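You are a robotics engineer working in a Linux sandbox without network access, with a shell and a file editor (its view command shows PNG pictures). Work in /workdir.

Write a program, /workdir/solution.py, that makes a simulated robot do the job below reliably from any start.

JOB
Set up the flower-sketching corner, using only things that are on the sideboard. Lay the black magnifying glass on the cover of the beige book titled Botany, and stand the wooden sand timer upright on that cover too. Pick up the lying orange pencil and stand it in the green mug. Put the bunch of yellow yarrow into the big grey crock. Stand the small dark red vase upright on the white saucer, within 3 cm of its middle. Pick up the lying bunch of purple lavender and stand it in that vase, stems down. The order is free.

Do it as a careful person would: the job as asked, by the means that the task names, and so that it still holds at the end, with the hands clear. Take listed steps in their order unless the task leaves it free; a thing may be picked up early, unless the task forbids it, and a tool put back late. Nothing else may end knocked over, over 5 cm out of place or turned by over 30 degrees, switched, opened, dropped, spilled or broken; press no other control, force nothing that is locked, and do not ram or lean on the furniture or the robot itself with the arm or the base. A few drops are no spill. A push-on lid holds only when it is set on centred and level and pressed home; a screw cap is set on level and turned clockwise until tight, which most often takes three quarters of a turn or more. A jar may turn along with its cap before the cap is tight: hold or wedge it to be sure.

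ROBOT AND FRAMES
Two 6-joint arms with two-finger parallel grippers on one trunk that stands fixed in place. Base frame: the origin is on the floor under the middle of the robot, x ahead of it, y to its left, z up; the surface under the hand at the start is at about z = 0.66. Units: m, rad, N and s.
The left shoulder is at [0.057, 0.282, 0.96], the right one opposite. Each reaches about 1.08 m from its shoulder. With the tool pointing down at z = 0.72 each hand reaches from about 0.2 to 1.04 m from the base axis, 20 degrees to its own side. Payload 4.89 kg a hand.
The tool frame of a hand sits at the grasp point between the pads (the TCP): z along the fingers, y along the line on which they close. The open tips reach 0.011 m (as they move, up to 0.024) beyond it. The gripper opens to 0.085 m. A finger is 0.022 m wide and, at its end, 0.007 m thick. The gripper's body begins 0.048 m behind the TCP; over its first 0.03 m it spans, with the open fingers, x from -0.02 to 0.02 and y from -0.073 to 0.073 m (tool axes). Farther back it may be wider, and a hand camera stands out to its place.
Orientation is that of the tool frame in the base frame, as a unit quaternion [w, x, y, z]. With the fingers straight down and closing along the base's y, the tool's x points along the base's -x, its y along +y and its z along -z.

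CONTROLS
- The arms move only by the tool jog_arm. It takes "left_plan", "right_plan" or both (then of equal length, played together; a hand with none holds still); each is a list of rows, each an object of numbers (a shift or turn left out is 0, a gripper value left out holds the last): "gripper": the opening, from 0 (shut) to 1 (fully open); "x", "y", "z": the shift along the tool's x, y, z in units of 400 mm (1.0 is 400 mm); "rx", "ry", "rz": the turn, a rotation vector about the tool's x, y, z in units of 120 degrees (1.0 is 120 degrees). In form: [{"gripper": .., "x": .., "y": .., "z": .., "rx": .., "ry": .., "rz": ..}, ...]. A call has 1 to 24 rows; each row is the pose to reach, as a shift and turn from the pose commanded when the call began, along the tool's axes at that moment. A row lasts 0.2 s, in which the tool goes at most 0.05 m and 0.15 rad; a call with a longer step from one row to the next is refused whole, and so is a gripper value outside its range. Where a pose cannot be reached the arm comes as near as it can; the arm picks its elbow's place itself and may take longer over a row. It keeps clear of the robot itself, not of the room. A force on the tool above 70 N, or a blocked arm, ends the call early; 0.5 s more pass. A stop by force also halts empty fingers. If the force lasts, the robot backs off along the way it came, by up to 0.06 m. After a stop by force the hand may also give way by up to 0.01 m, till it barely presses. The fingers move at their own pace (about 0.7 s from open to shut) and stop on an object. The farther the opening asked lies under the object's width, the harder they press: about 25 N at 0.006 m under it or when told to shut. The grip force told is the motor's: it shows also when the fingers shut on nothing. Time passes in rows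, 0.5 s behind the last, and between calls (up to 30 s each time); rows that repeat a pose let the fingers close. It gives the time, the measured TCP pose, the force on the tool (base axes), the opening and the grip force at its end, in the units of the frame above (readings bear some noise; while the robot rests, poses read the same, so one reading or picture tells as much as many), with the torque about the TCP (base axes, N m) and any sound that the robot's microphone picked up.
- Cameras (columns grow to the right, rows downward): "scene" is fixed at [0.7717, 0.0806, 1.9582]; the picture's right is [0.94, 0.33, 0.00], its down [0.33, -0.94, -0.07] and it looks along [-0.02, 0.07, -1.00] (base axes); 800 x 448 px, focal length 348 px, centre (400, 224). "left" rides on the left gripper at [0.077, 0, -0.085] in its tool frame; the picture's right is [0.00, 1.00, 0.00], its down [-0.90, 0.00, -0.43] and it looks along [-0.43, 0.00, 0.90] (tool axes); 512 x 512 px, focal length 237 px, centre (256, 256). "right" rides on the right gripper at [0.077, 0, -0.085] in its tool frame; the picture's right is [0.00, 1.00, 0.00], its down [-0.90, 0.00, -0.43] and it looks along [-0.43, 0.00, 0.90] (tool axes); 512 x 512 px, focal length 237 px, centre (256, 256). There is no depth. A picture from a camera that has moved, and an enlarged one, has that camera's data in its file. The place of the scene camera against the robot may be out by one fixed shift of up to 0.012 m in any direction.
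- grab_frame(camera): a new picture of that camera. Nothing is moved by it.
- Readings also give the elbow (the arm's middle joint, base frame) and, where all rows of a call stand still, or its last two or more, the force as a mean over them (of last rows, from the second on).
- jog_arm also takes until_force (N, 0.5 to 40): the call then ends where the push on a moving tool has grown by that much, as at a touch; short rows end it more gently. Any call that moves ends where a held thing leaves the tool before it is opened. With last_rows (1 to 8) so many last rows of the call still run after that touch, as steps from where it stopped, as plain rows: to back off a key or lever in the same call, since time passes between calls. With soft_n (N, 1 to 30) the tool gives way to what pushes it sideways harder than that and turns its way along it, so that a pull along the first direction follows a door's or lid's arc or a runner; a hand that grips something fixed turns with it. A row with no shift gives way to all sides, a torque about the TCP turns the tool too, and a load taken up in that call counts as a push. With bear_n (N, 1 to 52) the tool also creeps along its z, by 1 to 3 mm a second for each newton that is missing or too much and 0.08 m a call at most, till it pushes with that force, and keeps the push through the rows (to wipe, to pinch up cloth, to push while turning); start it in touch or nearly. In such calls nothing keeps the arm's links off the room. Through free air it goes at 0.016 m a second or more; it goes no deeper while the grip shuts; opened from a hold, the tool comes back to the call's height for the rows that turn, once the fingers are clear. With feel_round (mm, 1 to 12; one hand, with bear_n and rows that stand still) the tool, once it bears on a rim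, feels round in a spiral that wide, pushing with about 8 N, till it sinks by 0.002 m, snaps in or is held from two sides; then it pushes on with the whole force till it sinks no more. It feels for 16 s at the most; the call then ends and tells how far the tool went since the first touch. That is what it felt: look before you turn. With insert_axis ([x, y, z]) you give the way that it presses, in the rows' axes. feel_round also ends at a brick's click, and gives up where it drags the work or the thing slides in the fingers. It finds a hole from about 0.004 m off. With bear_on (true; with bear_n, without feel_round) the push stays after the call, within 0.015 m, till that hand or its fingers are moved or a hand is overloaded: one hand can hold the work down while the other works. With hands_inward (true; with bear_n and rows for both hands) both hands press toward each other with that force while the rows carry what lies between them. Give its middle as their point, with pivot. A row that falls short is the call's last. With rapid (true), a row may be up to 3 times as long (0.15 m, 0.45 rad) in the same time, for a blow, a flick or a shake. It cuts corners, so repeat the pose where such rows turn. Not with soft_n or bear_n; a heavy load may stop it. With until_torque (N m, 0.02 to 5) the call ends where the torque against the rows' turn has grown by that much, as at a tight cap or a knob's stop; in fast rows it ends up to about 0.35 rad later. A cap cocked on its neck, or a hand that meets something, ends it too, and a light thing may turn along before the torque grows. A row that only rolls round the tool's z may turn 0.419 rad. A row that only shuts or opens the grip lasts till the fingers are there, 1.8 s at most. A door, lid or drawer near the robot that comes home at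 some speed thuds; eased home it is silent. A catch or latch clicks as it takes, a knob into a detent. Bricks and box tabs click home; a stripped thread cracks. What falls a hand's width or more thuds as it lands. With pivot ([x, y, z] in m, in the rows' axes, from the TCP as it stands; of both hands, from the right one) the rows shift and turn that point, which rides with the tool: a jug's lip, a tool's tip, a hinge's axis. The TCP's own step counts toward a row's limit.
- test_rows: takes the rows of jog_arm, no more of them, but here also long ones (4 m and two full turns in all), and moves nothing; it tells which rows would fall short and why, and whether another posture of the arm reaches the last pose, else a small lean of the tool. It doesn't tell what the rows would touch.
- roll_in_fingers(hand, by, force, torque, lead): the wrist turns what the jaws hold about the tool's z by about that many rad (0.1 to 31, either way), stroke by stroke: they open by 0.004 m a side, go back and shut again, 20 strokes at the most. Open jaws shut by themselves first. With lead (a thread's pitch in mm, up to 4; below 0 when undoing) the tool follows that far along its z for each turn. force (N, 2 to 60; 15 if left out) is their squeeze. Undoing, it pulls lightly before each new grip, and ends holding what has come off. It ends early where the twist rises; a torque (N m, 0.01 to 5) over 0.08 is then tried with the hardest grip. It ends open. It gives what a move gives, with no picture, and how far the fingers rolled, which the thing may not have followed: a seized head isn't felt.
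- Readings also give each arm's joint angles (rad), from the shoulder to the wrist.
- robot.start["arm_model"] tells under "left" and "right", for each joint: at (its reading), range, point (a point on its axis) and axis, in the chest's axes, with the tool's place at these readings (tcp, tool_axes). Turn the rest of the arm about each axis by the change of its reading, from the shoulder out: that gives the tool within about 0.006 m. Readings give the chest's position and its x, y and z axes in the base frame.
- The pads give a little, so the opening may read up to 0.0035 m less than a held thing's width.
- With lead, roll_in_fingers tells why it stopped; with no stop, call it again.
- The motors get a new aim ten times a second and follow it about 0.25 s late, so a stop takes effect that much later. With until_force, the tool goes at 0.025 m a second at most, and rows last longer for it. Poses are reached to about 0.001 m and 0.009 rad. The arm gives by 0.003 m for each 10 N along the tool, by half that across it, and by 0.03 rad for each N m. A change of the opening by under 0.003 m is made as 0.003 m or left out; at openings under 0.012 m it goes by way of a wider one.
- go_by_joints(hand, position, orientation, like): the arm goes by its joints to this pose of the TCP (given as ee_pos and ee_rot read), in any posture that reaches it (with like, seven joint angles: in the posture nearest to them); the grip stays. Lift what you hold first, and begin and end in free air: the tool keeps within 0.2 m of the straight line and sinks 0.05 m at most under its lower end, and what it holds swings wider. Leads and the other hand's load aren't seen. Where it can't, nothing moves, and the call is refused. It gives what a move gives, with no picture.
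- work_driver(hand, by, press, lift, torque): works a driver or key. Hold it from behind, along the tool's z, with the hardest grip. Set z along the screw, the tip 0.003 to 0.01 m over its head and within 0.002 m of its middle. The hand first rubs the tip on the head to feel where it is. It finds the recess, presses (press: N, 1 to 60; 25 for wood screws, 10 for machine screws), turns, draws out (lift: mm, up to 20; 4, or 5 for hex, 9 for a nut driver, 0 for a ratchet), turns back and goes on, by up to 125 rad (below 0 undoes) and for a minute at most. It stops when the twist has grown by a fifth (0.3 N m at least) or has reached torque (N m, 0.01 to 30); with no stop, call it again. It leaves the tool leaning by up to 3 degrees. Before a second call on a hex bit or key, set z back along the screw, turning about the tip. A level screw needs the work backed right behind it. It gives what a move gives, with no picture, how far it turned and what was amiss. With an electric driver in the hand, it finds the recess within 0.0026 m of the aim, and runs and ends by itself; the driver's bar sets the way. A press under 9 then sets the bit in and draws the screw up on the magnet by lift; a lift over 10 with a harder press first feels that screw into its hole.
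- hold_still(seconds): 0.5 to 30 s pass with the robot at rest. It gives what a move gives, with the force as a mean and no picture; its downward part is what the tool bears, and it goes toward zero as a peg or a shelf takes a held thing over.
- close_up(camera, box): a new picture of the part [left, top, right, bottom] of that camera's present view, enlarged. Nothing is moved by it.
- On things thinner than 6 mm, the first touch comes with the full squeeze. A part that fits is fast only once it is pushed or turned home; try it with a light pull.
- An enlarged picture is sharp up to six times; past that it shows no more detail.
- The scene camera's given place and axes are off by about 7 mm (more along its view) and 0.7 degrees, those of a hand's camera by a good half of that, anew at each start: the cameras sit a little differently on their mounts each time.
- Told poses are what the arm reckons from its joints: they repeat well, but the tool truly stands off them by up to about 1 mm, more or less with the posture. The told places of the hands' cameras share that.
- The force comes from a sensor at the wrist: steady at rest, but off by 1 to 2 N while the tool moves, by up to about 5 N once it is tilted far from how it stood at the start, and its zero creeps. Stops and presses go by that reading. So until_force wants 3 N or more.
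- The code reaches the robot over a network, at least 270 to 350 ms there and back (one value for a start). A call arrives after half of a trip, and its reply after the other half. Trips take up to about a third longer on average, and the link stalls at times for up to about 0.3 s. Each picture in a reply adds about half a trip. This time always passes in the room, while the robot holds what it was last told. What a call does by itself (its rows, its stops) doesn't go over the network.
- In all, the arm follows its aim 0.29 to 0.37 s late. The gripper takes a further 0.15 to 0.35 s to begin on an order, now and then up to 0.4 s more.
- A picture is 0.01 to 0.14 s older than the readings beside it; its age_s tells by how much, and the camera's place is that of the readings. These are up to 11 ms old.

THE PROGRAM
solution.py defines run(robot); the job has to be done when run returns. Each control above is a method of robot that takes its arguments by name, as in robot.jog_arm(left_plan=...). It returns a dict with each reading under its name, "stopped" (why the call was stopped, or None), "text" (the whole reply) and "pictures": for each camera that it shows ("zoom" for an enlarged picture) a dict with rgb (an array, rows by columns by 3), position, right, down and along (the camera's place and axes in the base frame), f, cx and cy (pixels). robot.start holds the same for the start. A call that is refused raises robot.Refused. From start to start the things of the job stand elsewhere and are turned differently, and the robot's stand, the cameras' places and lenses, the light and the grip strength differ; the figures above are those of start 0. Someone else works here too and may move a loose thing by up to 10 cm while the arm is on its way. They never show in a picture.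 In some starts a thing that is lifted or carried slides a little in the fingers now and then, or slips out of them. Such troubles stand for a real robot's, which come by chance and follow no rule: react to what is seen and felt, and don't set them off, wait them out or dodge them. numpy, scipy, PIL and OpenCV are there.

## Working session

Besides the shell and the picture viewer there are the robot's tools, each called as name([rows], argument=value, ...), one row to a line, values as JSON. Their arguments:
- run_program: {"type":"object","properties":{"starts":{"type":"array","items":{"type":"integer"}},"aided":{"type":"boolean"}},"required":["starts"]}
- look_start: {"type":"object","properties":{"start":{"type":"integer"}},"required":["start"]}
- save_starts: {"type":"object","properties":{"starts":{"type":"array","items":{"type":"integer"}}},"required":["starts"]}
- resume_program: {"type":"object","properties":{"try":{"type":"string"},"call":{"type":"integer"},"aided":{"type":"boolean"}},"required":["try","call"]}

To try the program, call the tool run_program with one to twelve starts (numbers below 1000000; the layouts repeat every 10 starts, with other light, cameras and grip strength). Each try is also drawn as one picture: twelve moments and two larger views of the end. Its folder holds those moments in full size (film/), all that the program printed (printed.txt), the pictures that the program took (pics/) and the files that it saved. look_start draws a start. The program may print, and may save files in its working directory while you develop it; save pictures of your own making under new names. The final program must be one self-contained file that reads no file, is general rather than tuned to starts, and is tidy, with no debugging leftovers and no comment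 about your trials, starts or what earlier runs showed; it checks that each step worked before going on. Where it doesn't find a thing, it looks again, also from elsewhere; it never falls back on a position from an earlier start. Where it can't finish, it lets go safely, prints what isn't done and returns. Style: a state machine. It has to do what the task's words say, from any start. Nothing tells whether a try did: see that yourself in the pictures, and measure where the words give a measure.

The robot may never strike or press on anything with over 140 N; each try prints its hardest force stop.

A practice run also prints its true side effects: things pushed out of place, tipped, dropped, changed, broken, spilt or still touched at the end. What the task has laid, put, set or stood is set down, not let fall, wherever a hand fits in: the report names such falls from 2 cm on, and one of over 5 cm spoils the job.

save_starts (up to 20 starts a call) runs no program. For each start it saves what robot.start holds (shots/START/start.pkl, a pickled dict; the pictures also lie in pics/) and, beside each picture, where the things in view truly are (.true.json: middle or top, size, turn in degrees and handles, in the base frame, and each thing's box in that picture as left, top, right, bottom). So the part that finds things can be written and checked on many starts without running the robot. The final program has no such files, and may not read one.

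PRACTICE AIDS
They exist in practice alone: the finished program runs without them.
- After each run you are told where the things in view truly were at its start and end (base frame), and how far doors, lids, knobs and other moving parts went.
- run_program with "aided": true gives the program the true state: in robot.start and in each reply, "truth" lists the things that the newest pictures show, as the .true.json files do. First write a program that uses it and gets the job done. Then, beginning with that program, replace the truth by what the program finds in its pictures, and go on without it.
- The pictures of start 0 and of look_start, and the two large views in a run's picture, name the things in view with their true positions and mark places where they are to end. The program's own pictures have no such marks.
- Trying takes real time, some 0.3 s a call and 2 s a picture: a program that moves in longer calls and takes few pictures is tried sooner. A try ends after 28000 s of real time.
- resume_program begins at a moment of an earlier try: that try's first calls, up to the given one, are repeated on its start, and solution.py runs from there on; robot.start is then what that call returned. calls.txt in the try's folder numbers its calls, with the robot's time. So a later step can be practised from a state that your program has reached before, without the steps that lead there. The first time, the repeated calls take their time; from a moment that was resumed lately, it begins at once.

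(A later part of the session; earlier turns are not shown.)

```bash
cd /workdir; cat src/20_plan.py src/30_view.py
```

```text
# ---------------------------------------------------------------- free space

@dataclass
class Board:
    """The sideboard's top: a point on its back edge, the way to the wall, and its extent."""
    origin: np.ndarray
    inward: np.ndarray
    depth: float
    ends: tuple
    z: float

    @property
    def along(self):
        return np.cross(UP, self.inward)

    def local(self, points):
        offset = np.asarray(points)[..., :2] - self.origin[:2]
        return offset @ self.along[:2], offset @ self.inward[:2]

    def point(self, u, v, height=0.0):
        return at_height(self.origin + u * self.along + v * self.inward, self.z + height)

    def inset(self, points):
        """How far points lie inside the top's edges."""
        u, v = self.local(points)
        return np.min([u - self.ends[0], self.ends[1] - u, v + self.depth, -v], axis=0)


WALL_GAP = 0.024            # between the sideboard's back edge and the wall


class Space:
    """Tells how much room one arm, with what it holds, has in given postures.

    Obstacles are upright tubes (x, y, inner radius, outer radius, top); solid ones have a negative inner radius.
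    """

    def __init__(self, board, tubes, arm, other_q, opening, load=None):
        self.board, self.arm = board, arm
        self.tubes = np.reshape(tubes, (-1, 5))
        fingers, hand = finger_balls(opening), hand_balls(opening)
        load = np.zeros((0, 4)) if load is None else load
        self.tool = np.vstack([hand, fingers, load])
        self.body = len(hand)
        self.other, self.other_radii = arm_balls(other(arm), other_q, 0.07)
        self.other_radii[:LINK_BALLS] += 0.015

    def clearance(self, centres, radii):
        """Each ball's distance from the wall and the things on the sideboard."""
        room = WALL_GAP - self.board.local(centres)[1] - radii
        if len(self.tubes):
            x, y, inner, outer, top = self.tubes.T
            low = centres[..., 2] - radii < top.max() + 0.06
            near = centres[low]
            out = np.hypot(near[:, :1] - x, near[:, 1:2] - y)
            aside, above = np.maximum(out - outer, inner - out), near[:, 2:] - top
            distance = np.hypot(np.maximum(aside, 0), np.maximum(above, 0)) + np.minimum(np.maximum(aside, above), 0)
            room[low] = np.minimum(room[low], distance.min(axis=1) - np.broadcast_to(radii, low.shape)[low])
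        return room

    @staticmethod
    def _apart(a, a_radii, b, b_radii):
        square = (a ** 2).sum(-1)[..., None] + (b ** 2).sum(-1)[..., None, :] - 2 * a @ np.swapaxes(b, -1, -2)
        return (np.sqrt(np.maximum(square, 0)) - a_radii[:, None] - b_radii).min(axis=(-1, -2))

    def hand_room(self, p, R, touching=False):
        """Room of the hand alone. When touching, the pads and the load may meet the top."""
        centres, radii = np.einsum("nij,mj->nmi", R, self.tool[:, :3]) + p[:, None], self.tool[:, 3]
        height = centres[..., 2] - radii - self.board.z
        height = height[:, :self.body] + 0.006 if touching else height
        room = np.minimum(self.clearance(centres, radii), beam_distance(centres) - radii - 0.01)
        return np.minimum(room.min(axis=1), height.min(axis=1)), centres

    def room(self, q, touching=False):
        """The least distance from anything, for each row of joint angles."""
        q = np.atleast_2d(q)
        valid = ~np.isnan(q).any(axis=1)
        result = np.full(len(q), -1.0)
        if not valid.any():
            return result
        chain = arm_chain(self.arm, q[valid])
        room, tool = self.hand_room(chain["p"], chain["R"], touching)
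        links, radii = link_balls(self.arm, chain)
        moving, sizes = links[:, BASE_BALLS:], radii[BASE_BALLS:]
        outer = np.concatenate([links[:, MID_BALLS + 4:], tool], axis=1)
        outer_radii = np.concatenate([radii[MID_BALLS + 4:], self.tool[:, 3]])
        result[valid] = np.min([
            room, self.clearance(moving, sizes).min(axis=1) - 0.008,
            (moving[..., 2] - sizes).min(axis=1) - self.board.z - 0.01,
            (beam_distance(moving) - sizes).min(axis=1) - 0.01,
            self._apart(outer, outer_radii, links[:, :INNER_BALLS], radii[:INNER_BALLS]) - 0.005,
            self._apart(tool, self.tool[:, 3], links[:, INNER_BALLS:MID_BALLS], radii[INNER_BALLS:MID_BALLS]),
            self._apart(moving, sizes, self.other, self.other_radii) - 0.012,
            self._apart(tool, self.tool[:, 3], self.other, self.other_radii) - 0.008], axis=0)
        return result

    def track(self, poses, flip, touching=False):
        """Joint angles along the poses and the least room on the way; no room where a joint would jump."""
        q = joints_for(self.arm, poses, flip)
        if np.isnan(q).any() or (len(q) > 1 and np.abs(np.diff(q, axis=0)).max() > 0.35):
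            return q, -1.0
        return q, float(self.room(q, touching).min())

    def route(self, start, goal, rng, upright=None, inset=-np.inf, margin=0.02):
        """Corners of a free way in joint space, or None.

        Upright is a tool direction that has to keep pointing up; the tool stays by inset inside the top's edges.
        """
        ends = np.array([start, goal])
        end_room = self.room(ends) - 0.002
        end_points = arm_chain(self.arm, ends)["p"]
        inset = min(inset, self.board.inset(end_points).min() - 0.015)

        def free(a, b):
            q = joint_line(a, b, 0.025)
            chain = arm_chain(self.arm, q)
            away = np.linalg.norm(chain["p"][:, None] - end_points, axis=2)
            needed = np.minimum(margin, (end_room + 0.2 * np.maximum(away - 0.02, 0)).min(axis=1))
            if upright is not None and (chain["R"] @ upright)[:, 2].min() < 0.96:
                return False
            if a[4] * b[4] < 0 and not flip_allowed(chain["p"]):
                return False
            if not self._over_board(chain["p"]).all() or self.board.inset(chain["p"]).min() < inset:
                return False
            return all((self.room(q[k::4]) >= needed[k::4]).all() for k in range(min(4, len(q))))

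        if free(start, goal):
            return [start, goal]
        trees = [[(start, None)], [(goal, None)]]
        for attempt in range(260):
            via = self._sample(ends, attempt, rng, upright)
            if via is None or self.room(via)[0] < margin:
                continue
            joined = [self._connect(tree, via, free) for tree in trees]
            if all(joined):
                return shortened(branch(trees[0])[::-1] + branch(trees[1])[1:], free)
        return None

    def _over_board(self, points):
        """Keeps the hand away from the parts of the room that were not looked at."""
        u, v = self.board.local(points)
        near = (u > self.board.ends[0] - 0.05) & (u < self.board.ends[1] - 0.1) & (v > -self.board.depth - 0.15)
        return (near | (points[:, 2] > 1.05) | (np.hypot(points[:, 0], points[:, 1]) < 0.62)) & (points[:, 0] > 0.1)

    def _sample(self, ends, attempt, rng, upright):
        """A posture to try as a corner: first straight above the ends, then ever farther afield."""
        if attempt < 6:
            q = ends[attempt % 2]
            pose = tool_poses(self.arm, q)[0]
            pose = pose.shifted((0.07 * UP - 0.03 * self.board.inward) * (1 + attempt // 2))
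        elif upright is not None or attempt % 3 == 0:
            q = ends[rng.integers(2)]
            a, b = arm_chain(self.arm, ends)["p"]
            place = a + rng.random() * (b - a) + rng.normal(0, 0.07, 3) + rng.uniform(0, 0.2) * UP
            pose = Pose(place, turn(UP * rng.normal(0, 0.8)) @ tool_poses(self.arm, q)[0].R)
        else:
            q = ends[0] + rng.random(6) * (ends[1] - ends[0]) + rng.normal(0, 0.2 + attempt / 500, 6)
            q = np.clip(q - [0, rng.uniform(0, 0.4), 0, 0, 0, 0], JOINT_LOW, JOINT_HIGH)
            same_posture = ends[0, 4] * ends[1, 4] > 0
            return None if abs(q[4]) < 0.4 or (same_posture and q[4] * ends[0, 4] < 0) else q
        q = joints_for(self.arm, [pose], np.sign(q[4]))[0]
        return None if np.isnan(q).any() else q

    @staticmethod
    def _connect(tree, via, free):
        for node in sorted(tree, key=lambda node: np.abs(node[0] - via).sum())[:3]:
            if free(node[0], via):
                tree.append((via, node))
                return True
        return False


def flip_allowed(points):
    """A change of the wrist's posture has to keep the tool near the straight line and not let it sink."""
    straight = np.linspace(points[0], points[-1], len(points))
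    return (np.linalg.norm(points - straight, axis=1).max() < 0.18
            and points[:, 2].min() > min(points[0, 2], points[-1, 2]) - 0.04)


def branch(tree):
    corners, node = [], tree[-1]
    while node:
        corners.append(node[0])
        node = node[1]
    return corners


def shortened(corners, free):
    kept, index = [corners[0]], 0
    while index < len(corners) - 1:
        index = next(k for k in range(len(corners) - 1, index, -1) if k == index + 1 or free(corners[index], corners[k]))
        kept.append(corners[index])
    return kept


# ---------------------------------------------------------------- pictures

CAMERA_MOUNT = Pose(np.array([0.077, 0.0, -0.085]), axes([-0.4305, 0.0, 0.9026], np.array([0.0, 1.0, 0.0])))


@dataclass
class View:
    """A picture, the pose of its camera (x right, y down, z ahead) and how far each pixel's view is free."""
    camera: str
    rgb: np.ndarray
    pose: Pose
    f: float
    centre: np.ndarray
    free: np.ndarray = None

    @classmethod
    def of(cls, camera, picture):
        R = axes(picture["along"], np.asarray(picture["right"], float))
        return cls(camera, np.asarray(picture["rgb"], np.uint8), Pose(np.asarray(picture["position"], float), R),
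                   float(picture["f"]), np.array([picture["cx"], picture["cy"]]) - 0.5)

    @property
    def size(self):
        return np.array(self.rgb.shape[1::-1])

    def pixels(self, points):
        local = (np.asarray(points) - self.pose.p) @ self.pose.R
        return self.centre + self.f * local[..., :2] / np.maximum(local[..., 2:], 1e-4)

    def rays(self, pixels):
        flat = (np.asarray(pixels, float) - self.centre) / self.f
        return np.concatenate([flat, np.ones_like(flat[..., :1])], axis=-1) @ self.pose.R.T

    def on_plane(self, pixels, z):
        rays = self.rays(pixels)
        return self.pose.p + rays * (z - self.pose.p[2]) / np.minimum(rays[..., 2:], -1e-6)

    def grain(self, point):
        """The size of a pixel at that point."""
        return float((point - self.pose.p) @ self.pose.R[:, 2]) / self.f

    def corrected(self, error):
        return replace(self, pose=self.pose @ Pose(error[:3], turn(error[3:])))

    def hide(self, centres, radii):
        """Notes that these balls block the view."""
        rays = unit(self.rays(np.dstack(np.meshgrid(*(np.arange(1.5, n, 4) for n in self.size))))).astype(np.float32)
        offset = (centres - self.pose.p).astype(np.float32)
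        limit = np.sum(offset ** 2, axis=1) - radii.astype(np.float32) ** 2
        along = rays @ offset[limit > 0].T
        free = np.where(along > np.sqrt(limit[limit > 0]), along, 100).min(axis=2, initial=100)
        free = cv2.resize(free, tuple(map(int, self.size)), interpolation=cv2.INTER_NEAREST)
        self.free = free if self.free is None else np.minimum(self.free, free)

    def flat(self, grid, z):
        """The picture as seen from straight above, true to scale at height z, and the size of its pixels there.

        The size is infinite where the view is blocked.
        """
        corner = grid.place(0, 0, z)
        local = self.pose.R.T @ np.column_stack([grid.place(1, 0, z) - corner, grid.place(0, 1, z) - corner, corner - self.pose.p])
        warp = np.vstack([self.f * local[:2] + np.outer(self.centre, local[2]), local[2]])
        image, coarser = self.rgb, grid.step / max(self.grain(at_height(grid.middle, z)), 3e-4)
        if coarser > 1.4:
            image = cv2.GaussianBlur(image, (0, 0), 0.4 * min(coarser, 6))
        size, flags = grid.shape[::-1], cv2.WARP_INVERSE_MAP
        rgb = cv2.warpPerspective(image, warp, size, flags=flags | cv2.INTER_LINEAR, borderMode=cv2.BORDER_REPLICATE)
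        free = cv2.warpPerspective(self.free, warp, size, flags=flags | cv2.INTER_NEAREST)
        columns, rows = np.arange(size[0], dtype=np.float32), np.arange(size[1], dtype=np.float32)[:, None]
        x, y, depth = (a * columns + (b * rows + c) for a, b, c in local.astype(np.float32))
        seen = (depth > 0) & (free ** 2 > x ** 2 + y ** 2 + depth ** 2)
        return rgb.astype(np.float32), np.where(seen, depth / np.float32(self.f), np.float32(np.inf))


@dataclass
class Grid:
    """A level raster; its columns run along the direction `across`."""
    middle: np.ndarray
    half: tuple
    step: float
    across: np.ndarray = field(default_factory=lambda: heading(0.0))

    @property
    def shape(self):
        return tuple(2 * int(h / self.step) + 1 for h in self.half[::-1])

    def place(self, column, row, z):
        column, row = (np.asarray(k, float)[..., None] - n // 2 for k, n in zip((column, row), self.shape[::-1]))
        return at_height(self.middle, z) + self.step * (column * self.across + row * np.cross(UP, self.across))

    def points(self, z):
        return self.place(*np.meshgrid(np.arange(self.shape[1]), np.arange(self.shape[0])), z)


def blur(image, sigma):
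    return cv2.GaussianBlur(image.astype(np.float32), (0, 0), sigma)


def channels(rgb):
    return rgb[..., 0], rgb[..., 1], rgb[..., 2]


def ramp(values, low, high):
    """Rises from 0 at low to 1 at high."""
    return np.clip((values - low) / (high - low), 0, 1).astype(np.float32)


def saturation(rgb):
    r, g, b = channels(rgb)
    most = np.maximum(np.maximum(r, g), b)
    return (most - np.minimum(np.minimum(r, g), b)) / (most + 4)


def yellowness(rgb):
    """0 for red, 1 for yellow, more for green; shade and white glare leave it unchanged."""
    r, g, b = channels(rgb)
    return np.clip((g - b) / np.maximum(r - b, 12), -1, 2)


def is_wood(rgb):
    r, g, _ = channels(rgb)
    return (saturation(rgb) > 0.52) & (r > 1.3 * g) & (r > 45) & (yellowness(rgb) > 0.1)


# ---------------------------------------------------------------- the sideboard and the cameras' mounts

SURFACE_HEIGHT = 0.66


def find_board(views, z):
    """Fits a rectangle to the wooden top; its far long side is the one at the wall."""
    grid = Grid(np.array([0.45, 0.1, z]), (0.9, 1.3), 0.004)
    flats = [(is_wood(rgb), np.isfinite(grain)) for rgb, grain in (view.flat(grid, z) for view in views)]
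    wood = np.sum([wooden & seen for wooden, seen in flats], axis=0)
    rest = np.sum([~wooden & seen for wooden, seen in flats], axis=0)
    labels, count = ndimage.label(ndimage.binary_opening((wood > 0) & (wood >= 0.5 * rest), iterations=3))
    if count == 0:
        raise Setback("the sideboard is not in view")
    top = labels == 1 + np.argmax(np.bincount(labels.ravel())[1:])
    points = grid.points(z)
    bare = ndimage.binary_dilation((wood == 0) & (rest > 0), iterations=3)
    edge = points[top & ~ndimage.binary_erosion(top) & bare]
    angles = np.radians(np.arange(-89, 90, 0.25))
    counts = [np.bincount(np.maximum((edge @ heading(a) - 0.35) / 0.008, 0).astype(int), minlength=2)[1:] for a in angles]
    best = int(np.argmax([np.convolve(c, [1, 2, 1]).max() for c in counts]))
    inward = heading(angles[best])
    far = np.percentile(points[top] @ inward, 99) + 0.005
    for width in (0.025, 0.012, 0.007):
        line = edge[np.abs(edge @ inward - far) < width]
        if len(line) < 40:
            raise Setback("the sideboard's back edge is not in view")
        normal = np.linalg.svd(line - line.mean(axis=0), full_matrices=False)[2][1]
        inward = unit(at_height(normal * np.sign(normal @ inward), 0))
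        far = float(np.median(line @ inward))
    u, v = points[top] @ np.cross(UP, inward), points[top] @ inward - far
    rows = np.bincount((np.maximum(-v, 0) / 0.008).astype(int))
    depth = 0.008 * (1 + np.flatnonzero(rows > 0.45 * np.median(rows[:40]))[-1])
    ends = np.percentile(u, [0.1, 99.9]) + [-0.005, 0.005]
    return Board(at_height(inward * (far + 0.002), z), inward, depth, tuple(ends), z)


def board_grid(board, step, border=0.0):
    half = ((board.ends[1] - board.ends[0]) / 2 + border, board.depth / 2 + border)
    return Grid(board.point(np.mean(board.ends), -board.depth / 2), half, step, -board.along)


def wood_grain(view, grid, z):
    """The fine pattern of the top; zero where the view shows anything else or is too coarse."""
    rgb, grain = view.flat(grid, z)
    tone = np.log(rgb[..., 1] + 20)
    plain = is_wood(blur(rgb, 1)) & (np.abs(blur(tone, 1) - blur(tone, 8)) < 0.25)
    return (blur(tone, 1) - blur(tone, 5)) * ndimage.binary_erosion(plain & (grain < 0.0032), iterations=4)


def grain_matches(a, b, grid, z, reach):
    """Points at which two views show the same patch of grain, each pair with two directions weighted by how sure it is."""
    (high, wide), found = (16, 36), []
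    shared = cv2.blur(((a != 0) & (b != 0)).astype(np.float32), (2 * wide + 1, 2 * high + 1))
    b = np.pad(b, reach)
    for row in range(high, a.shape[0] - high, 20):
        for column in range(wide, a.shape[1] - wide, 36):
            if shared[row, column] < 0.8:
                continue
            patch = a[row - high:row + high + 1, column - wide:column + wide + 1]
            area = b[row - high:row + high + 2 * reach + 1, column - wide:column + wide + 2 * reach + 1]
            score = cv2.matchTemplate(area, patch, cv2.TM_CCOEFF_NORMED)
            j, i = np.unravel_index(np.argmax(score[1:-1, 1:-1]), (2 * reach - 1,) * 2)
            peak = score[j:j + 3, i:i + 3]
            slope = np.array([peak[1, 2] - peak[1, 0], peak[2, 1] - peak[0, 1]]) / 2
            twist = (peak[0, 0] + peak[2, 2] - peak[0, 2] - peak[2, 0]) / 4
            bend = -np.array([[peak[1] @ [1, -2, 1], twist], [twist, peak[:, 1] @ [1, -2, 1]]])
            strengths, directions = np.linalg.eigh(bend)
            if peak[1, 1] < 0.7 or strengths[0] < 1e-4:
                continue
            to = np.array([column + i + 1 - reach, row + j + 1 - reach]) + np.clip(np.linalg.solve(bend, slope), -1, 1)
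            ways = unit(grid.place(*directions, 0) - grid.place(0, 0, 0)) * np.sqrt(strengths / strengths[1])[:, None]
            found.append((grid.place(column, row, z), grid.place(*to, z), *ways))
    return np.reshape(found, (-1, 4, 3))


def calibrate(views, board):
    """Finds how each camera truly sits, such that the wood's grain agrees in all views."""
    cameras = sorted({view.camera for view in views})
    spread = np.concatenate([[0.012] * 3 + [0.012] * 3 if c == "scene" else [0.004] * 3 + [0.007] * 3 for c in cameras])
    state, grid, z = np.zeros(len(spread)), board_grid(board, 0.0015), board.z

    def placed(x):
        return [view.corrected(x[6 * cameras.index(view.camera):][:6]) for view in views]

    def misfit(x):
        now = placed(x)
        apart = np.concatenate([np.einsum("nk,nwk->nw", now[i].on_plane(a, z) - now[j].on_plane(b, z), ways)
                                for i, j, a, b, ways in pairs]).ravel() / (0.00025 * reach)
        return np.concatenate([apart / (1 + apart ** 2) ** 0.375, x / spread])

    for reach in (26, 10, 4, 3):
        now, pairs = placed(state), []
        grains = [wood_grain(view, grid, z) for view in now]
        for i, j in combinations(range(len(views)), 2):
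            found = [] if views[i].camera == views[j].camera == "scene" else grain_matches(grains[i], grains[j], grid, z, reach)
            if len(found):
                pairs.append((i, j, now[i].pixels(found[:, 0]), now[j].pixels(found[:, 1]), found[:, 2:]))
        if not pairs:
            raise Setback("the cameras' views do not overlap")
        state = least_squares(misfit, state, x_scale=spread, max_nfev=20).x
    return dict(zip(cameras, state.reshape(-1, 6)))
```

```bash
cd /workdir; cat src/35_things.py src/40_find.py
```

```text
# ---------------------------------------------------------------- the things
# A standing thing's frame lies under its middle. A lying thing's frame lies on the top under its lower end (the
# magnifier's under its lens), with x along it. The book's frame lies in the middle of its cover, with y along it.

X_AXIS, Y_AXIS = heading(0.0), heading(np.pi / 2)
BOOK_SIZE, BOOK_TOP = np.array([0.171, 0.22]), 0.04
CROCK_HEIGHT, CROCK_RIM, CROCK_MOUTH, CROCK_FLOOR = 0.238, 0.091, 0.074, 0.013
MUG_HEIGHT, MUG_RIM, MUG_FLOOR = 0.095, 0.039, 0.007
VASE_HEIGHT, VASE_LIP, VASE_BELLY, VASE_FLOOR = 0.111, 0.0178, 0.034, 0.005
TIMER_HEIGHT, TIMER_RADIUS = 0.081, 0.017
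SAUCER_HEIGHT, SAUCER_RADIUS, SAUCER_FLOOR = 0.018, 0.06, 0.007
LENS_RADIUS, LENS_TO_END = 0.023, 0.081
LENGTH = {"pencil": 0.178, "lavender": 0.207, "yarrow": 0.21}
LEANING_RADIUS = {"pencil": 0.075, "lavender": 0.055, "yarrow": 0.07}
AXIS_HEIGHT = {"pencil": 0.0035, "lavender": 0.008, "yarrow": 0.012}
HEADS = np.array([0.2, 0.0, 0.018])         # the middle of the yarrow's flower heads

BODY = {name: np.array(balls, float) for name, balls in {
    "magnifier": [(*(0.018 * heading(a)[:2]), 0.004, 0.007) for a in np.arange(0, 6.2, 0.7)]
                 + [(x, 0, 0.004, 0.005) for x in np.arange(0.03, 0.08, 0.012)],
    "timer": [(0, 0, z, 0.02) for z in (0.018, 0.04, 0.063)],
    "vase": [(0, 0, 0.035, 0.035), (0, 0, 0.06, 0.026), (0, 0, 0.094, 0.02)],
    "pencil": [(x, 0, 0.0035, 0.0045) for x in np.linspace(0.004, 0.174, 12)],
    "lavender": [(x, 0, 0.008, 0.007) for x in (0.006, 0.02, 0.034, 0.048)]
                + [(x, 0, 0.012, 0.013) for x in (0.07, 0.09, 0.11, 0.13)]
                + [(x, y, 0.013, 0.014) for x in (0.155, 0.175, 0.195) for y in (-0.012, 0.012)],
    "yarrow": [(x, 0, 0.01, 0.008) for x in (0.007, 0.022, 0.037, 0.052)]
              + [(x, y * x, 0.016, 0.012) for x in (0.08, 0.11, 0.14, 0.165) for y in (-0.14, 0.14)]
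              + [(0.193, y, 0.019, 0.018) for y in np.linspace(-0.041, 0.041, 5)],
}.items()}

HOLDER = {"magnifier": "book", "timer": "book", "yarrow": "crock", "vase": "saucer", "lavender": "vase", "pencil": "mug"}
WORDS = {"magnifier": "the magnifying glass lies on the book", "timer": "the sand timer stands on the book",
         "yarrow": "the yarrow is in the crock", "vase": "the vase stands on the saucer",
         "lavender": "the lavender stands in the vase", "pencil": "the pencil stands in the mug"}


def tubes_of(name, pose):
    """Upright tubes (x, y, inner radius, outer radius, top) that cover a thing."""
    x, y, z = pose.p
    if name in BODY:
        return [(*c[:2], -1, r, c[2] + r) for c, r in zip(pose.apply(BODY[name][:, :3]), BODY[name][:, 3])]
    if name == "book":
        spots = pose.apply([(a, b, 0) for a in (-0.05, 0.05) for b in (-0.075, 0, 0.075)])
        return [(*spot[:2], -1, 0.06, z) for spot in spots]
    return {"crock": [(x, y, CROCK_MOUTH, 0.098, z + CROCK_HEIGHT)],
            "saucer": [(x, y, -1, SAUCER_RADIUS, z + SAUCER_HEIGHT)],
            "mug": [(x, y, MUG_RIM - 0.006, MUG_RIM + 0.002, z + MUG_HEIGHT)]
                   + [(*pose.apply([out, 0, 0])[:2], -1, 0.016, z + 0.085) for out in (0.052, 0.064)]}[name]


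@dataclass
class Scene:
    """What is known of the sideboard: where the things are, and tubes that cover whatever else lies on it."""
    board: Board
    things: dict = field(default_factory=dict)
    clutter: list = field(default_factory=list)
    placed: set = field(default_factory=set)

    def tubes(self, without=()):
        tubes = list(self.clutter)
        for name, pose in self.things.items():
            if name in without:
                continue
            if name in self.placed and name in LENGTH:
                x, y, z = self.things[HOLDER[name]].p
                tubes.append((x, y, -1, LEANING_RADIUS[name], z + LENGTH[name] + 0.005))
            else:
                tubes += tubes_of(name, pose)
        return tubes

    def on_cover(self, points, border=0.0):
        return bool((np.abs(self.things["book"].inverse().apply(points)[..., :2]) < BOOK_SIZE / 2 - border).all())

    def support(self, name, pose):
        """The height of what a thing at that place rests on."""
        middle = pose.apply(BODY[name][:, :3].mean(axis=0))
        if "book" in self.things and self.on_cover(middle):
            return self.things["book"].p[2]
        on_saucer = name not in LENGTH and "saucer" in self.things and gap(middle, self.things["saucer"].p) < 0.035
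        return self.board.z + SAUCER_FLOOR * on_saucer

    def rests_in_place(self, name):
        """Whether the magnifier, the timer or the vase is where the job wants it."""
        if name == "vase":
            return gap(self.things[name].p, self.things["saucer"].p) < 0.02
        return self.on_cover(self.things[name].apply(BODY[name][:, :3]), BODY[name][:, 3].max())


# ---------------------------------------------------------------- finding things
# A feature turns a picture from above, with the size of its pixels, into values from 0 to 1.

def green(rgb, _):
    r, g, b = channels(rgb)
    return ramp(g / (r + 2), 0.74, 0.95) * ramp((g - b) / (g + 10), 0.08, 0.2)


def stem_green(rgb, _):
    r, g, b = channels(rgb)
    return ramp(g / (r + 2), 0.88, 1.0) * ramp((g - b) / (g + 10), 0.12, 0.25) * ramp(g, 190, 140)


def deep_green(rgb, _):
    r, g, b = channels(rgb)
    return ramp((g - np.maximum(r, b)) / (g + 10), 0.05, 0.2)


def purple(rgb, _):
    r, g, b = channels(rgb)
    return ramp((b - g) / (b + 10), 0.06, 0.25) * ramp((r - g) / (b + 10), 0.0, 0.08)


def yellow(rgb, _):
    r, g, _ = channels(rgb)
    return ramp(yellowness(rgb), 0.52, 0.66) * ramp(saturation(rgb), 0.55, 0.72) * ramp(g / (r + 2), 1.0, 0.92)


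def beige(rgb, _):
    r, g, b = channels(rgb)
    return ramp(yellowness(rgb), 0.5, 0.62) * ramp(saturation(rgb), 0.62, 0.5) * ramp(r - b, 18, 40) * ramp(g / (r + 2), 1.08, 1.02)


def light_wood(rgb, _):
    tone = yellowness(rgb)
    return ramp(tone, 0.4, 0.5) * ramp(tone, 0.78, 0.66) * ramp(saturation(rgb), 0.36, 0.48)


def orange(rgb, _):
    return ramp(yellowness(rgb), 0.37, 0.47) * ramp(yellowness(rgb), 0.85, 0.75) * ramp(saturation(rgb), 0.5, 0.65)


def twine(rgb, _):
    tone = yellowness(rgb)
    return ramp(tone, 0.5, 0.62) * ramp(tone, 1.0, 0.88) * ramp(saturation(rgb), 0.25, 0.36)


def colourless(rgb, _):
    return ramp(saturation(rgb), 0.34, 0.2) * ramp(rgb[..., 1], 20, 45)


def white(rgb, step):
    return colourless(rgb, step) * ramp(rgb[..., 1], 90, 150)


def dark_red(rgb, _):
    r, g, _ = channels(rgb)
    return ramp(yellowness(rgb), 0.24, 0.14) * ramp(r / (g + 3), 1.3, 1.8)


def narrow(image, size, step, operation):
    """What is left of the image when light (opening) or dark (closing) parts narrower than size are taken out."""
    return cv2.morphologyEx(image, operation, np.ones((2 * int(size / step / 2) + 1,) * 2, np.uint8))


def dark_line(rgb, step):
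    return ramp(rgb[..., 0] / (narrow(rgb[..., 0], 0.014, step, cv2.MORPH_CLOSE) + 4), 0.85, 0.45)


def dark_spot(rgb, step):
    return ramp(rgb[..., 0] / (narrow(rgb[..., 0], 0.045, step, cv2.MORPH_CLOSE) + 4), 0.8, 0.3)


def light_line(rgb, step):
    lighter = rgb[..., 1] / (narrow(rgb[..., 1], 0.014, step, cv2.MORPH_OPEN) + 4)
    return ramp(lighter, 1.08, 1.35) * ramp(rgb[..., 0] / (rgb[..., 1] + 2), 1.0, 1.12)


def grey_line(rgb, step):
    return ramp(rgb[..., 1] / (narrow(rgb[..., 1], 0.035, step, cv2.MORPH_OPEN) + 4), 1.05, 1.5) * colourless(rgb, step)


def redder(rgb, step):
    """Light wood on a paler ground."""
    r, g, b = channels(blur(rgb, 1))
    tone = (g + b) / (2 * r + 2)
    return ramp(narrow(tone, 0.05, step, cv2.MORPH_CLOSE) - tone, 0.03, 0.1) * ramp(yellowness(rgb), 0.34, 0.42) * ramp(r, 60, 100)


def orientation(image):
    """The gradient with its angle doubled, as a complex number; summed over the channels."""
    x, y = (cv2.Sobel(image, cv2.CV_32F, *order, scale=1 / 8) for order in ((1, 0), (0, 1)))
    return np.atleast_3d((x * x - y * y) + 2j * x * y).sum(axis=2).astype(np.complex64)


def outline(rgb, _):
    edges = orientation(np.log(blur(rgb, 0.8) + 12))
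    return edges / (np.abs(edges) + 0.004)


# A shape gives the signed distance of points (x, y) from its border.

def disc(radius):
    return lambda x, y: np.hypot(x, y) - radius


def ring(radius, half):
    return lambda x, y: np.abs(np.hypot(x, y) - radius) - half


def bar(start, end, half, end_half=None):
    """Runs along x; it may widen toward its end."""
    def distance(x, y):
        width = np.interp(x, [start, end], [half, end_half or half])
        return np.maximum(np.abs(x - (start + end) / 2) - (end - start) / 2, np.abs(y) - width)
    return distance


def joined(*shapes):
    return lambda x, y: np.min([shape(x, y) for shape in shapes], axis=0)


@dataclass(frozen=True)
class Cue:
    """A feature that fills a shape at some height over the thing's frame, and is absent in a margin around it."""
    feature: callable
    height: float
    shape: callable
    margin: float = 0.0
    weight: float = 1.0

    def kernel(self, x, y, step):
        distance = self.shape(x, y).astype(np.float32)
        if self.feature is outline:
            band = np.exp(-(distance / (1.2 * step)) ** 2)
            return np.conj(orientation(distance / step)) * band / band.sum()
        inside = ramp(distance, step / 2, -step / 2)
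        around = ramp(distance, self.margin + step / 2, self.margin - step / 2) - inside
        return inside / inside.sum() - around / max(around.sum(), 1)


@dataclass(frozen=True)
class Looks:
    """How a thing looks: cues within `reach` of the point `middle` on its x axis, repeating after `period` degrees.

    A fit of `least` is enough to tell it from anything else.
    """
    cues: list
    least: float
    reach: float
    middle: float = 0.0
    period: float = 0.0
    step: float = 0.002


COVER = bar(-BOOK_SIZE[0] / 2, BOOK_SIZE[0] / 2, BOOK_SIZE[1] / 2)
TIE = bar(0.012, 0.024, 0.0055)
LOOKS = {
    "crock": Looks([Cue(outline, 0.236, disc(CROCK_MOUTH)), Cue(outline, 0.226, disc(0.092)),
                    Cue(grey_line, 0.236, ring(0.082, 0.007), 0.006), Cue(colourless, 0.03, disc(0.08), weight=0.5)],
                   0.36, 0.1, step=0.003),
    "book": Looks([Cue(beige, 0.0, COVER, 0.02), Cue(outline, 0.0, COVER)], 0.45, 0.165, period=180, step=0.003),
    "saucer": Looks([Cue(white, SAUCER_HEIGHT, disc(SAUCER_RADIUS), 0.01), Cue(outline, SAUCER_HEIGHT, disc(SAUCER_RADIUS))],
                    0.42, 0.075, step=0.003),
    "mug": Looks([Cue(outline, MUG_HEIGHT, disc(MUG_RIM - 0.001)), Cue(colourless, MUG_HEIGHT, disc(0.035), 0.008),
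                  Cue(deep_green, 0.02, disc(0.036), weight=0.7), Cue(deep_green, 0.065, bar(0.043, 0.072, 0.007), 0.01, 0.7)],
                 0.39, 0.09, period=360, step=0.003),
    "vase": Looks([Cue(dark_red, 0.035, disc(0.032), 0.008), Cue(dark_spot, VASE_HEIGHT, disc(0.016), 0.004),
                   Cue(outline, VASE_HEIGHT, disc(VASE_LIP - 0.001))], 0.38, 0.045),
    "timer": Looks([Cue(light_wood, TIMER_HEIGHT, disc(TIMER_RADIUS), 0.005), Cue(outline, TIMER_HEIGHT, disc(TIMER_RADIUS)),
                    Cue(light_wood, 0.005, disc(TIMER_RADIUS), 0.005, 0.4)], 0.42, 0.027),
    "magnifier": Looks([Cue(dark_line, 0.005, ring(LENS_RADIUS - 0.0015, 0.002), 0.005),
                        Cue(dark_line, 0.005, bar(LENS_RADIUS, LENS_TO_END, 0.004), 0.005)], 0.42, 0.062, 0.029, 360),
    "pencil": Looks([Cue(light_line, 0.005, bar(0.003, 0.175, 0.0038), 0.005)], 0.5, 0.098, 0.089, 180),
    "lavender": Looks([Cue(purple, 0.016, bar(0.156, 0.202, 0.022), 0.008), Cue(light_line, 0.012, TIE, 0.006, 0.4),
                       Cue(green, 0.008, joined(bar(0.002, 0.07, 0.004), bar(0.07, 0.1, 0.006, 0.012),
                                                bar(0.1, 0.152, 0.006, 0.015)), 0.007)], 0.45, 0.115, 0.103, 360, 0.003),
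    "yarrow": Looks([Cue(yellow, 0.02, bar(0.178, 0.208, 0.05), 0.01, 0.7), Cue(light_line, 0.012, TIE, 0.006, 0.4),
                     Cue(green, 0.01, bar(0.0, 0.06, 0.005), 0.007, 0.7),
                     Cue(green, 0.014, bar(0.06, 0.172, 0.008, 0.038), 0.012, 0.7)], 0.35, 0.135, 0.105, 360, 0.003),
}
TIMER_ON_COVER = Looks([Cue(redder, TIMER_HEIGHT - 0.003, disc(0.018), 0.008), Cue(outline, TIMER_HEIGHT, disc(TIMER_RADIUS)),
                        Cue(redder, 0.005, disc(TIMER_RADIUS), 0.008, 0.8), Cue(outline, 0.006, disc(TIMER_RADIUS), weight=0.6)],
                       0.39, 0.03)
LOWER_END = {
    "lavender": Looks([Cue(stem_green, 0.0, bar(0.002, 0.07, 0.004), 0.005), Cue(twine, 0.0, TIE, 0.004, 0.6),
                       Cue(outline, 0.0, bar(0.002, 0.07, 0.0042), weight=0.6)], 0.27, 0.045, 0.036, 360, 0.0015),
    "pencil": Looks([Cue(orange, 0.0, bar(0.015, 0.09, 0.0038), 0.004), Cue(outline, 0.0, bar(0.015, 0.09, 0.0038))],
                    0.3, 0.045, 0.052, 360, 0.0015),
}
LOWER_END["yarrow"] = LOWER_END["lavender"]
LOWER_POINTS = np.array([(0.0, 0.0, 0.0), (0.07, 0.0, 0.0)])
HEADS_FROM_ABOVE = Looks([Cue(yellow, 0.0, bar(-0.017, 0.017, 0.053), 0.015)], 0.3, 0.072, period=180, step=0.003)


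def looks_of(name, z):
    return TIMER_ON_COVER if name == "timer" and z > SURFACE_HEIGHT + BOOK_TOP / 2 else LOOKS[name]


@dataclass
class Sighting:
    """Where a thing was seen, how well its visible part fits, and how much of it was visible."""
    pose: Pose
    fit: float
    visible: float


def evidence(feature, views, grid, z):
    """The feature as a mean over the views, the sharper ones counting more, and where any view gives it."""
    total, weights = np.zeros(grid.shape, np.float32), np.zeros(grid.shape, np.float32)
    for view in views:
        rgb, grain = view.flat(grid, z)
        weight = 1 / np.maximum(grain, 0.0015) ** 2
        if weight.any():
            total, weights = total + feature(rgb, grid.step) * weight, weights + weight
    return total / np.maximum(weights, 1), weights > 0


def correlate(values, kernel):
    if np.iscomplexobj(kernel):
        return correlate(values.real, kernel.real) - correlate(values.imag, kernel.imag)
    return cv2.filter2D(np.ascontiguousarray(values), -1, kernel.astype(np.float32), borderType=cv2.BORDER_CONSTANT)


def best_match(looks, views, grid, z, yaws, prior):
    """The best sighting on the grid at one of the yaws; prior(points, yaw) adds to the score of its middle's place."""
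    maps = [evidence(cue.feature, views, grid, z + cue.height) for cue in looks.cues]
    shares = np.array([cue.weight for cue in looks.cues]) / sum(cue.weight for cue in looks.cues)
    offsets = Grid(np.zeros(3), (looks.reach,) * 2, grid.step, grid.across).points(0.0)
    points, best = grid.points(z), None
    for yaw in yaws:
        x, y = offsets @ heading(yaw) + looks.middle, offsets @ heading(yaw + np.pi / 2)
        kernels = [share * cue.kernel(x, y, grid.step) for share, cue in zip(shares, looks.cues)]
        score = sum(correlate(values, kernel) for (values, _), kernel in zip(maps, kernels)) + prior(points, yaw)
        spot = np.unravel_index(np.argmax(score), score.shape)
        if best is None or score[spot] > best[0]:
            best = score[spot], spot, yaw, kernels
    score, spot, yaw, kernels = best
    visible = sum(share * correlate(seen.astype(np.float32), np.abs(kernel) / np.abs(kernel).sum())[spot]
                  for share, (_, seen), kernel in zip(shares, maps, kernels))
    return Sighting(Pose(points[spot] - looks.middle * heading(yaw), turn(yaw * UP)), score / max(visible, 0.3), visible)


def only(allowed):
    return np.where(allowed, 0.0, -9.0)


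def distances(points, middle):
    return np.hypot(points[..., 0] - middle[0], points[..., 1] - middle[1])


def within(middle, radius, favoured=0.0):
    """A prior that allows a disc, and prefers a smaller one."""
    return lambda points, _: only(distances(points, middle) < radius) + 0.06 * (distances(points, middle) < favoured)


def search(looks, views, area, z, prior, yaw=0.0, swing=np.pi):
    """Finds the best match in an area (a grid of any step), within swing of that yaw: first roughly, then finely."""
    spacing, swing = 2.2 * looks.step / looks.reach, min(swing, np.radians(looks.period) / 2)
    grid = replace(area, half=np.add(area.half, looks.reach), step=looks.step)
    found = best_match(looks, views, grid, z, yaw + np.arange(-swing, swing + 1e-6, spacing), prior)
    middle, yaw = found.pose.apply(looks.middle * X_AXIS), azimuth(found.pose.R[:, 0])
    grid = Grid(middle, (looks.reach + 3 * looks.step,) * 2, looks.step / 3)
    yaws = yaw + spacing * np.linspace(-1, 1, 11) if swing else [yaw]
    return best_match(looks, views, grid, z, yaws, within(middle, 3 * looks.step))


def displacement(name, a, b):
    """How far apart two poses put a thing, at the place where they differ most."""
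    if name in BODY:
        return float(np.linalg.norm(a.apply(BODY[name][:, :3]) - b.apply(BODY[name][:, :3]), axis=1).max())
    return gap(a.p, b.p)


def find_anywhere(name, views, board, z):
    """Searches the whole top for a thing whose frame lies at height z. Returns its pose, or None."""
    longer = replace(board, ends=(board.ends[0] - 0.1, board.ends[1] + 0.1))
    found = search(looks_of(name, z), views, board_grid(longer, 1), z, lambda points, _: only(longer.inset(points) > -0.01))
    return found.pose if found.fit > looks_of(name, z).least and found.visible > 0.75 else None


def find_near(name, views, expected, radius=0.13):
    """Searches round an expected pose; less proof is needed that the thing is still right there."""
    looks = looks_of(name, expected.p[2])
    middle = expected.apply(looks.middle * X_AXIS)
    found = search(looks, views, Grid(middle, (radius,) * 2, 1), expected.p[2], within(middle, radius, 0.012),
                   azimuth(expected.R[:, 0]))
    if displacement(name, found.pose, expected) < 0.012:
        return found.pose if found.fit > 0.7 * looks.least and found.visible > 0.4 else None
    return found.pose if found.fit > looks.least and found.visible > 0.75 else None


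def match_in_place(name, view, expected, swing):
    looks = looks_of(name, expected.p[2])
    middle = expected.apply(looks.middle * X_AXIS)
    return search(looks, [view], Grid(middle, (0.012, 0.012), 1), expected.p[2], within(middle, 0.012), azimuth(expected.R[:, 0]), swing)


def find_gripped(name, view, before):
    """A bunch's pose after the fingers have closed on it, which may turn it and shift it sideways."""
    found = match_in_place(name, view, before, 0.4)
    if found.fit < 0.7 * LOOKS[name].least or found.visible < 0.3:
        return before
    middle = LOOKS[name].middle * X_AXIS
    return found.pose.shifted(found.pose.R[:, 0] * ((before.apply(middle) - found.pose.apply(middle)) @ found.pose.R[:, 0]))


def hanging_from_origin(distance):
    """A prior for a place on a thing that may have turned about the origin, and slid a little from that distance."""
    def prior(points, yaw):
        slid = np.abs(points @ heading(yaw) + distance)
        return only((np.abs(points @ heading(yaw + np.pi / 2)) < 0.015) & (slid < 0.035)) - 4 * slid
    return prior


def sight_lower_end(name, view, expected, tool):
    """The lines of sight (eye, rays) to the two LOWER_POINTS of a held thing, or None if the view does not show them."""
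    looks, axis = LOWER_END[name], expected.R[:, 0]
    end = expected.apply(AXIS_HEIGHT[name] * UP)
    held_at = end + axis * ((tool.p - end) @ axis)
    frame = Pose(held_at, axes(axis, view.pose.p - held_at) @ axes(X_AXIS, UP))
    middle = frame.inverse().apply(end + looks.middle * axis)
    found = search(looks, [replace(view, pose=frame.inverse() @ view.pose)], Grid(middle, (0.05, 0.09), 1), 0.0,
                   hanging_from_origin(-middle[0]), 0.0, 1.0)
    if found.fit > looks.least and found.visible > 0.5:
        return view.pose.p, unit((frame @ found.pose).apply(LOWER_POINTS) - view.pose.p)
    return None


def hanging_pose(name, sights, expected, tool):
    """A held thing's pose that agrees best with the lines of sight and with how the pads let it move."""
    points = expected.apply(LOWER_POINTS + AXIS_HEIGHT[name] * UP)
    laws = [[(way / spread, point) for way, spread in zip(tool.R.T, (0.02, 0.005, 0.03))] for point in points]
    for eye, rays in sights:
        aside = unit(np.cross(*rays))
        for law, ray in zip(laws, rays):
            law += [(aside / 0.0006, eye), (np.cross(aside, ray) / (0.005 if name == "lavender" else 0.03), eye)]
    end, upper = (np.linalg.lstsq([way for way, _ in law], [way @ point for way, point in law], rcond=None)[0] for law in laws)
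    R = turn_between(expected.R[:, 0], unit(upper - end)) @ expected.R
    return Pose(end - AXIS_HEIGHT[name] * R[:, 2], R)


def find_heads(view, expected):
    """Corrects the held yarrow's pose by a view of its heads from above. Returns it, or None."""
    heads = expected.apply(HEADS)
    found = search(HEADS_FROM_ABOVE, [view], Grid(heads, (0.07, 0.07), 1), heads[2], within(heads, 0.07),
                   azimuth(expected.R[:, 2]), 0.0)
    return expected.shifted(found.pose.p - heads) if found.fit > HEADS_FROM_ABOVE.least and found.visible > 0.5 else None


def colour_area(feature, view, middle, radius, facing=UP):
    """The area that shows the feature on a disc, in square centimetres."""
    frame = Pose(middle, axes(facing, unit([0.3, 0.8, 0.5])))
    grid = Grid(np.zeros(3), (radius,) * 2, 0.001)
    values, _ = evidence(feature, [replace(view, pose=frame.inverse() @ view.pose)], grid, 0.0)
    return float(values[distances(grid.points(0.0), grid.middle) < radius].sum()) / 100


def shows_in_holder(name, view, holder):
    """Whether the view shows the yarrow, the lavender or the pencil in its holder."""
    if name == "lavender":
        heads = holder.p + 0.185 * UP
        return colour_area(purple, view, heads, 0.055, view.pose.p - heads) > 2.0
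    feature, height, radius = {"yarrow": (yellow, CROCK_HEIGHT, CROCK_MOUTH), "pencil": (orange, MUG_HEIGHT, MUG_RIM - 0.008)}[name]
    mouth = holder.p + height * UP
    return unit(view.pose.p - mouth)[2] > 0.5 and colour_area(feature, view, mouth, radius) > 0.8


def find_clutter(views, scene):
    """Tubes that cover what else lies on the top: places that no view shows as wood."""
    def wooden(rgb, _):
        r, g, _ = channels(rgb)
        return ramp(yellowness(rgb), 0.1, 0.16) * ramp(yellowness(rgb), 0.56, 0.48) * ramp(r / (g + 2), 1.06, 1.15)

    board = scene.board
    grid = board_grid(board, 0.003)
    wood, seen = evidence(wooden, views, grid, board.z + 0.012)
    share = cv2.blur(((wood < 0.25) & seen).astype(np.float32), (9, 9))[4::9, 4::9]
    spots = grid.points(board.z)[4::9, 4::9][share > 0.2]
    known = np.array([tube for name, pose in scene.things.items() for tube in tubes_of(name, pose)]).reshape(-1, 5)
    return [(x, y, -1, 0.022, board.z + 0.04) for x, y, _ in spots[board.inset(spots) > 0.025]
            if (np.hypot(known[:, 0] - x, known[:, 1] - y) - known[:, 3] > 0.03).all()]
```

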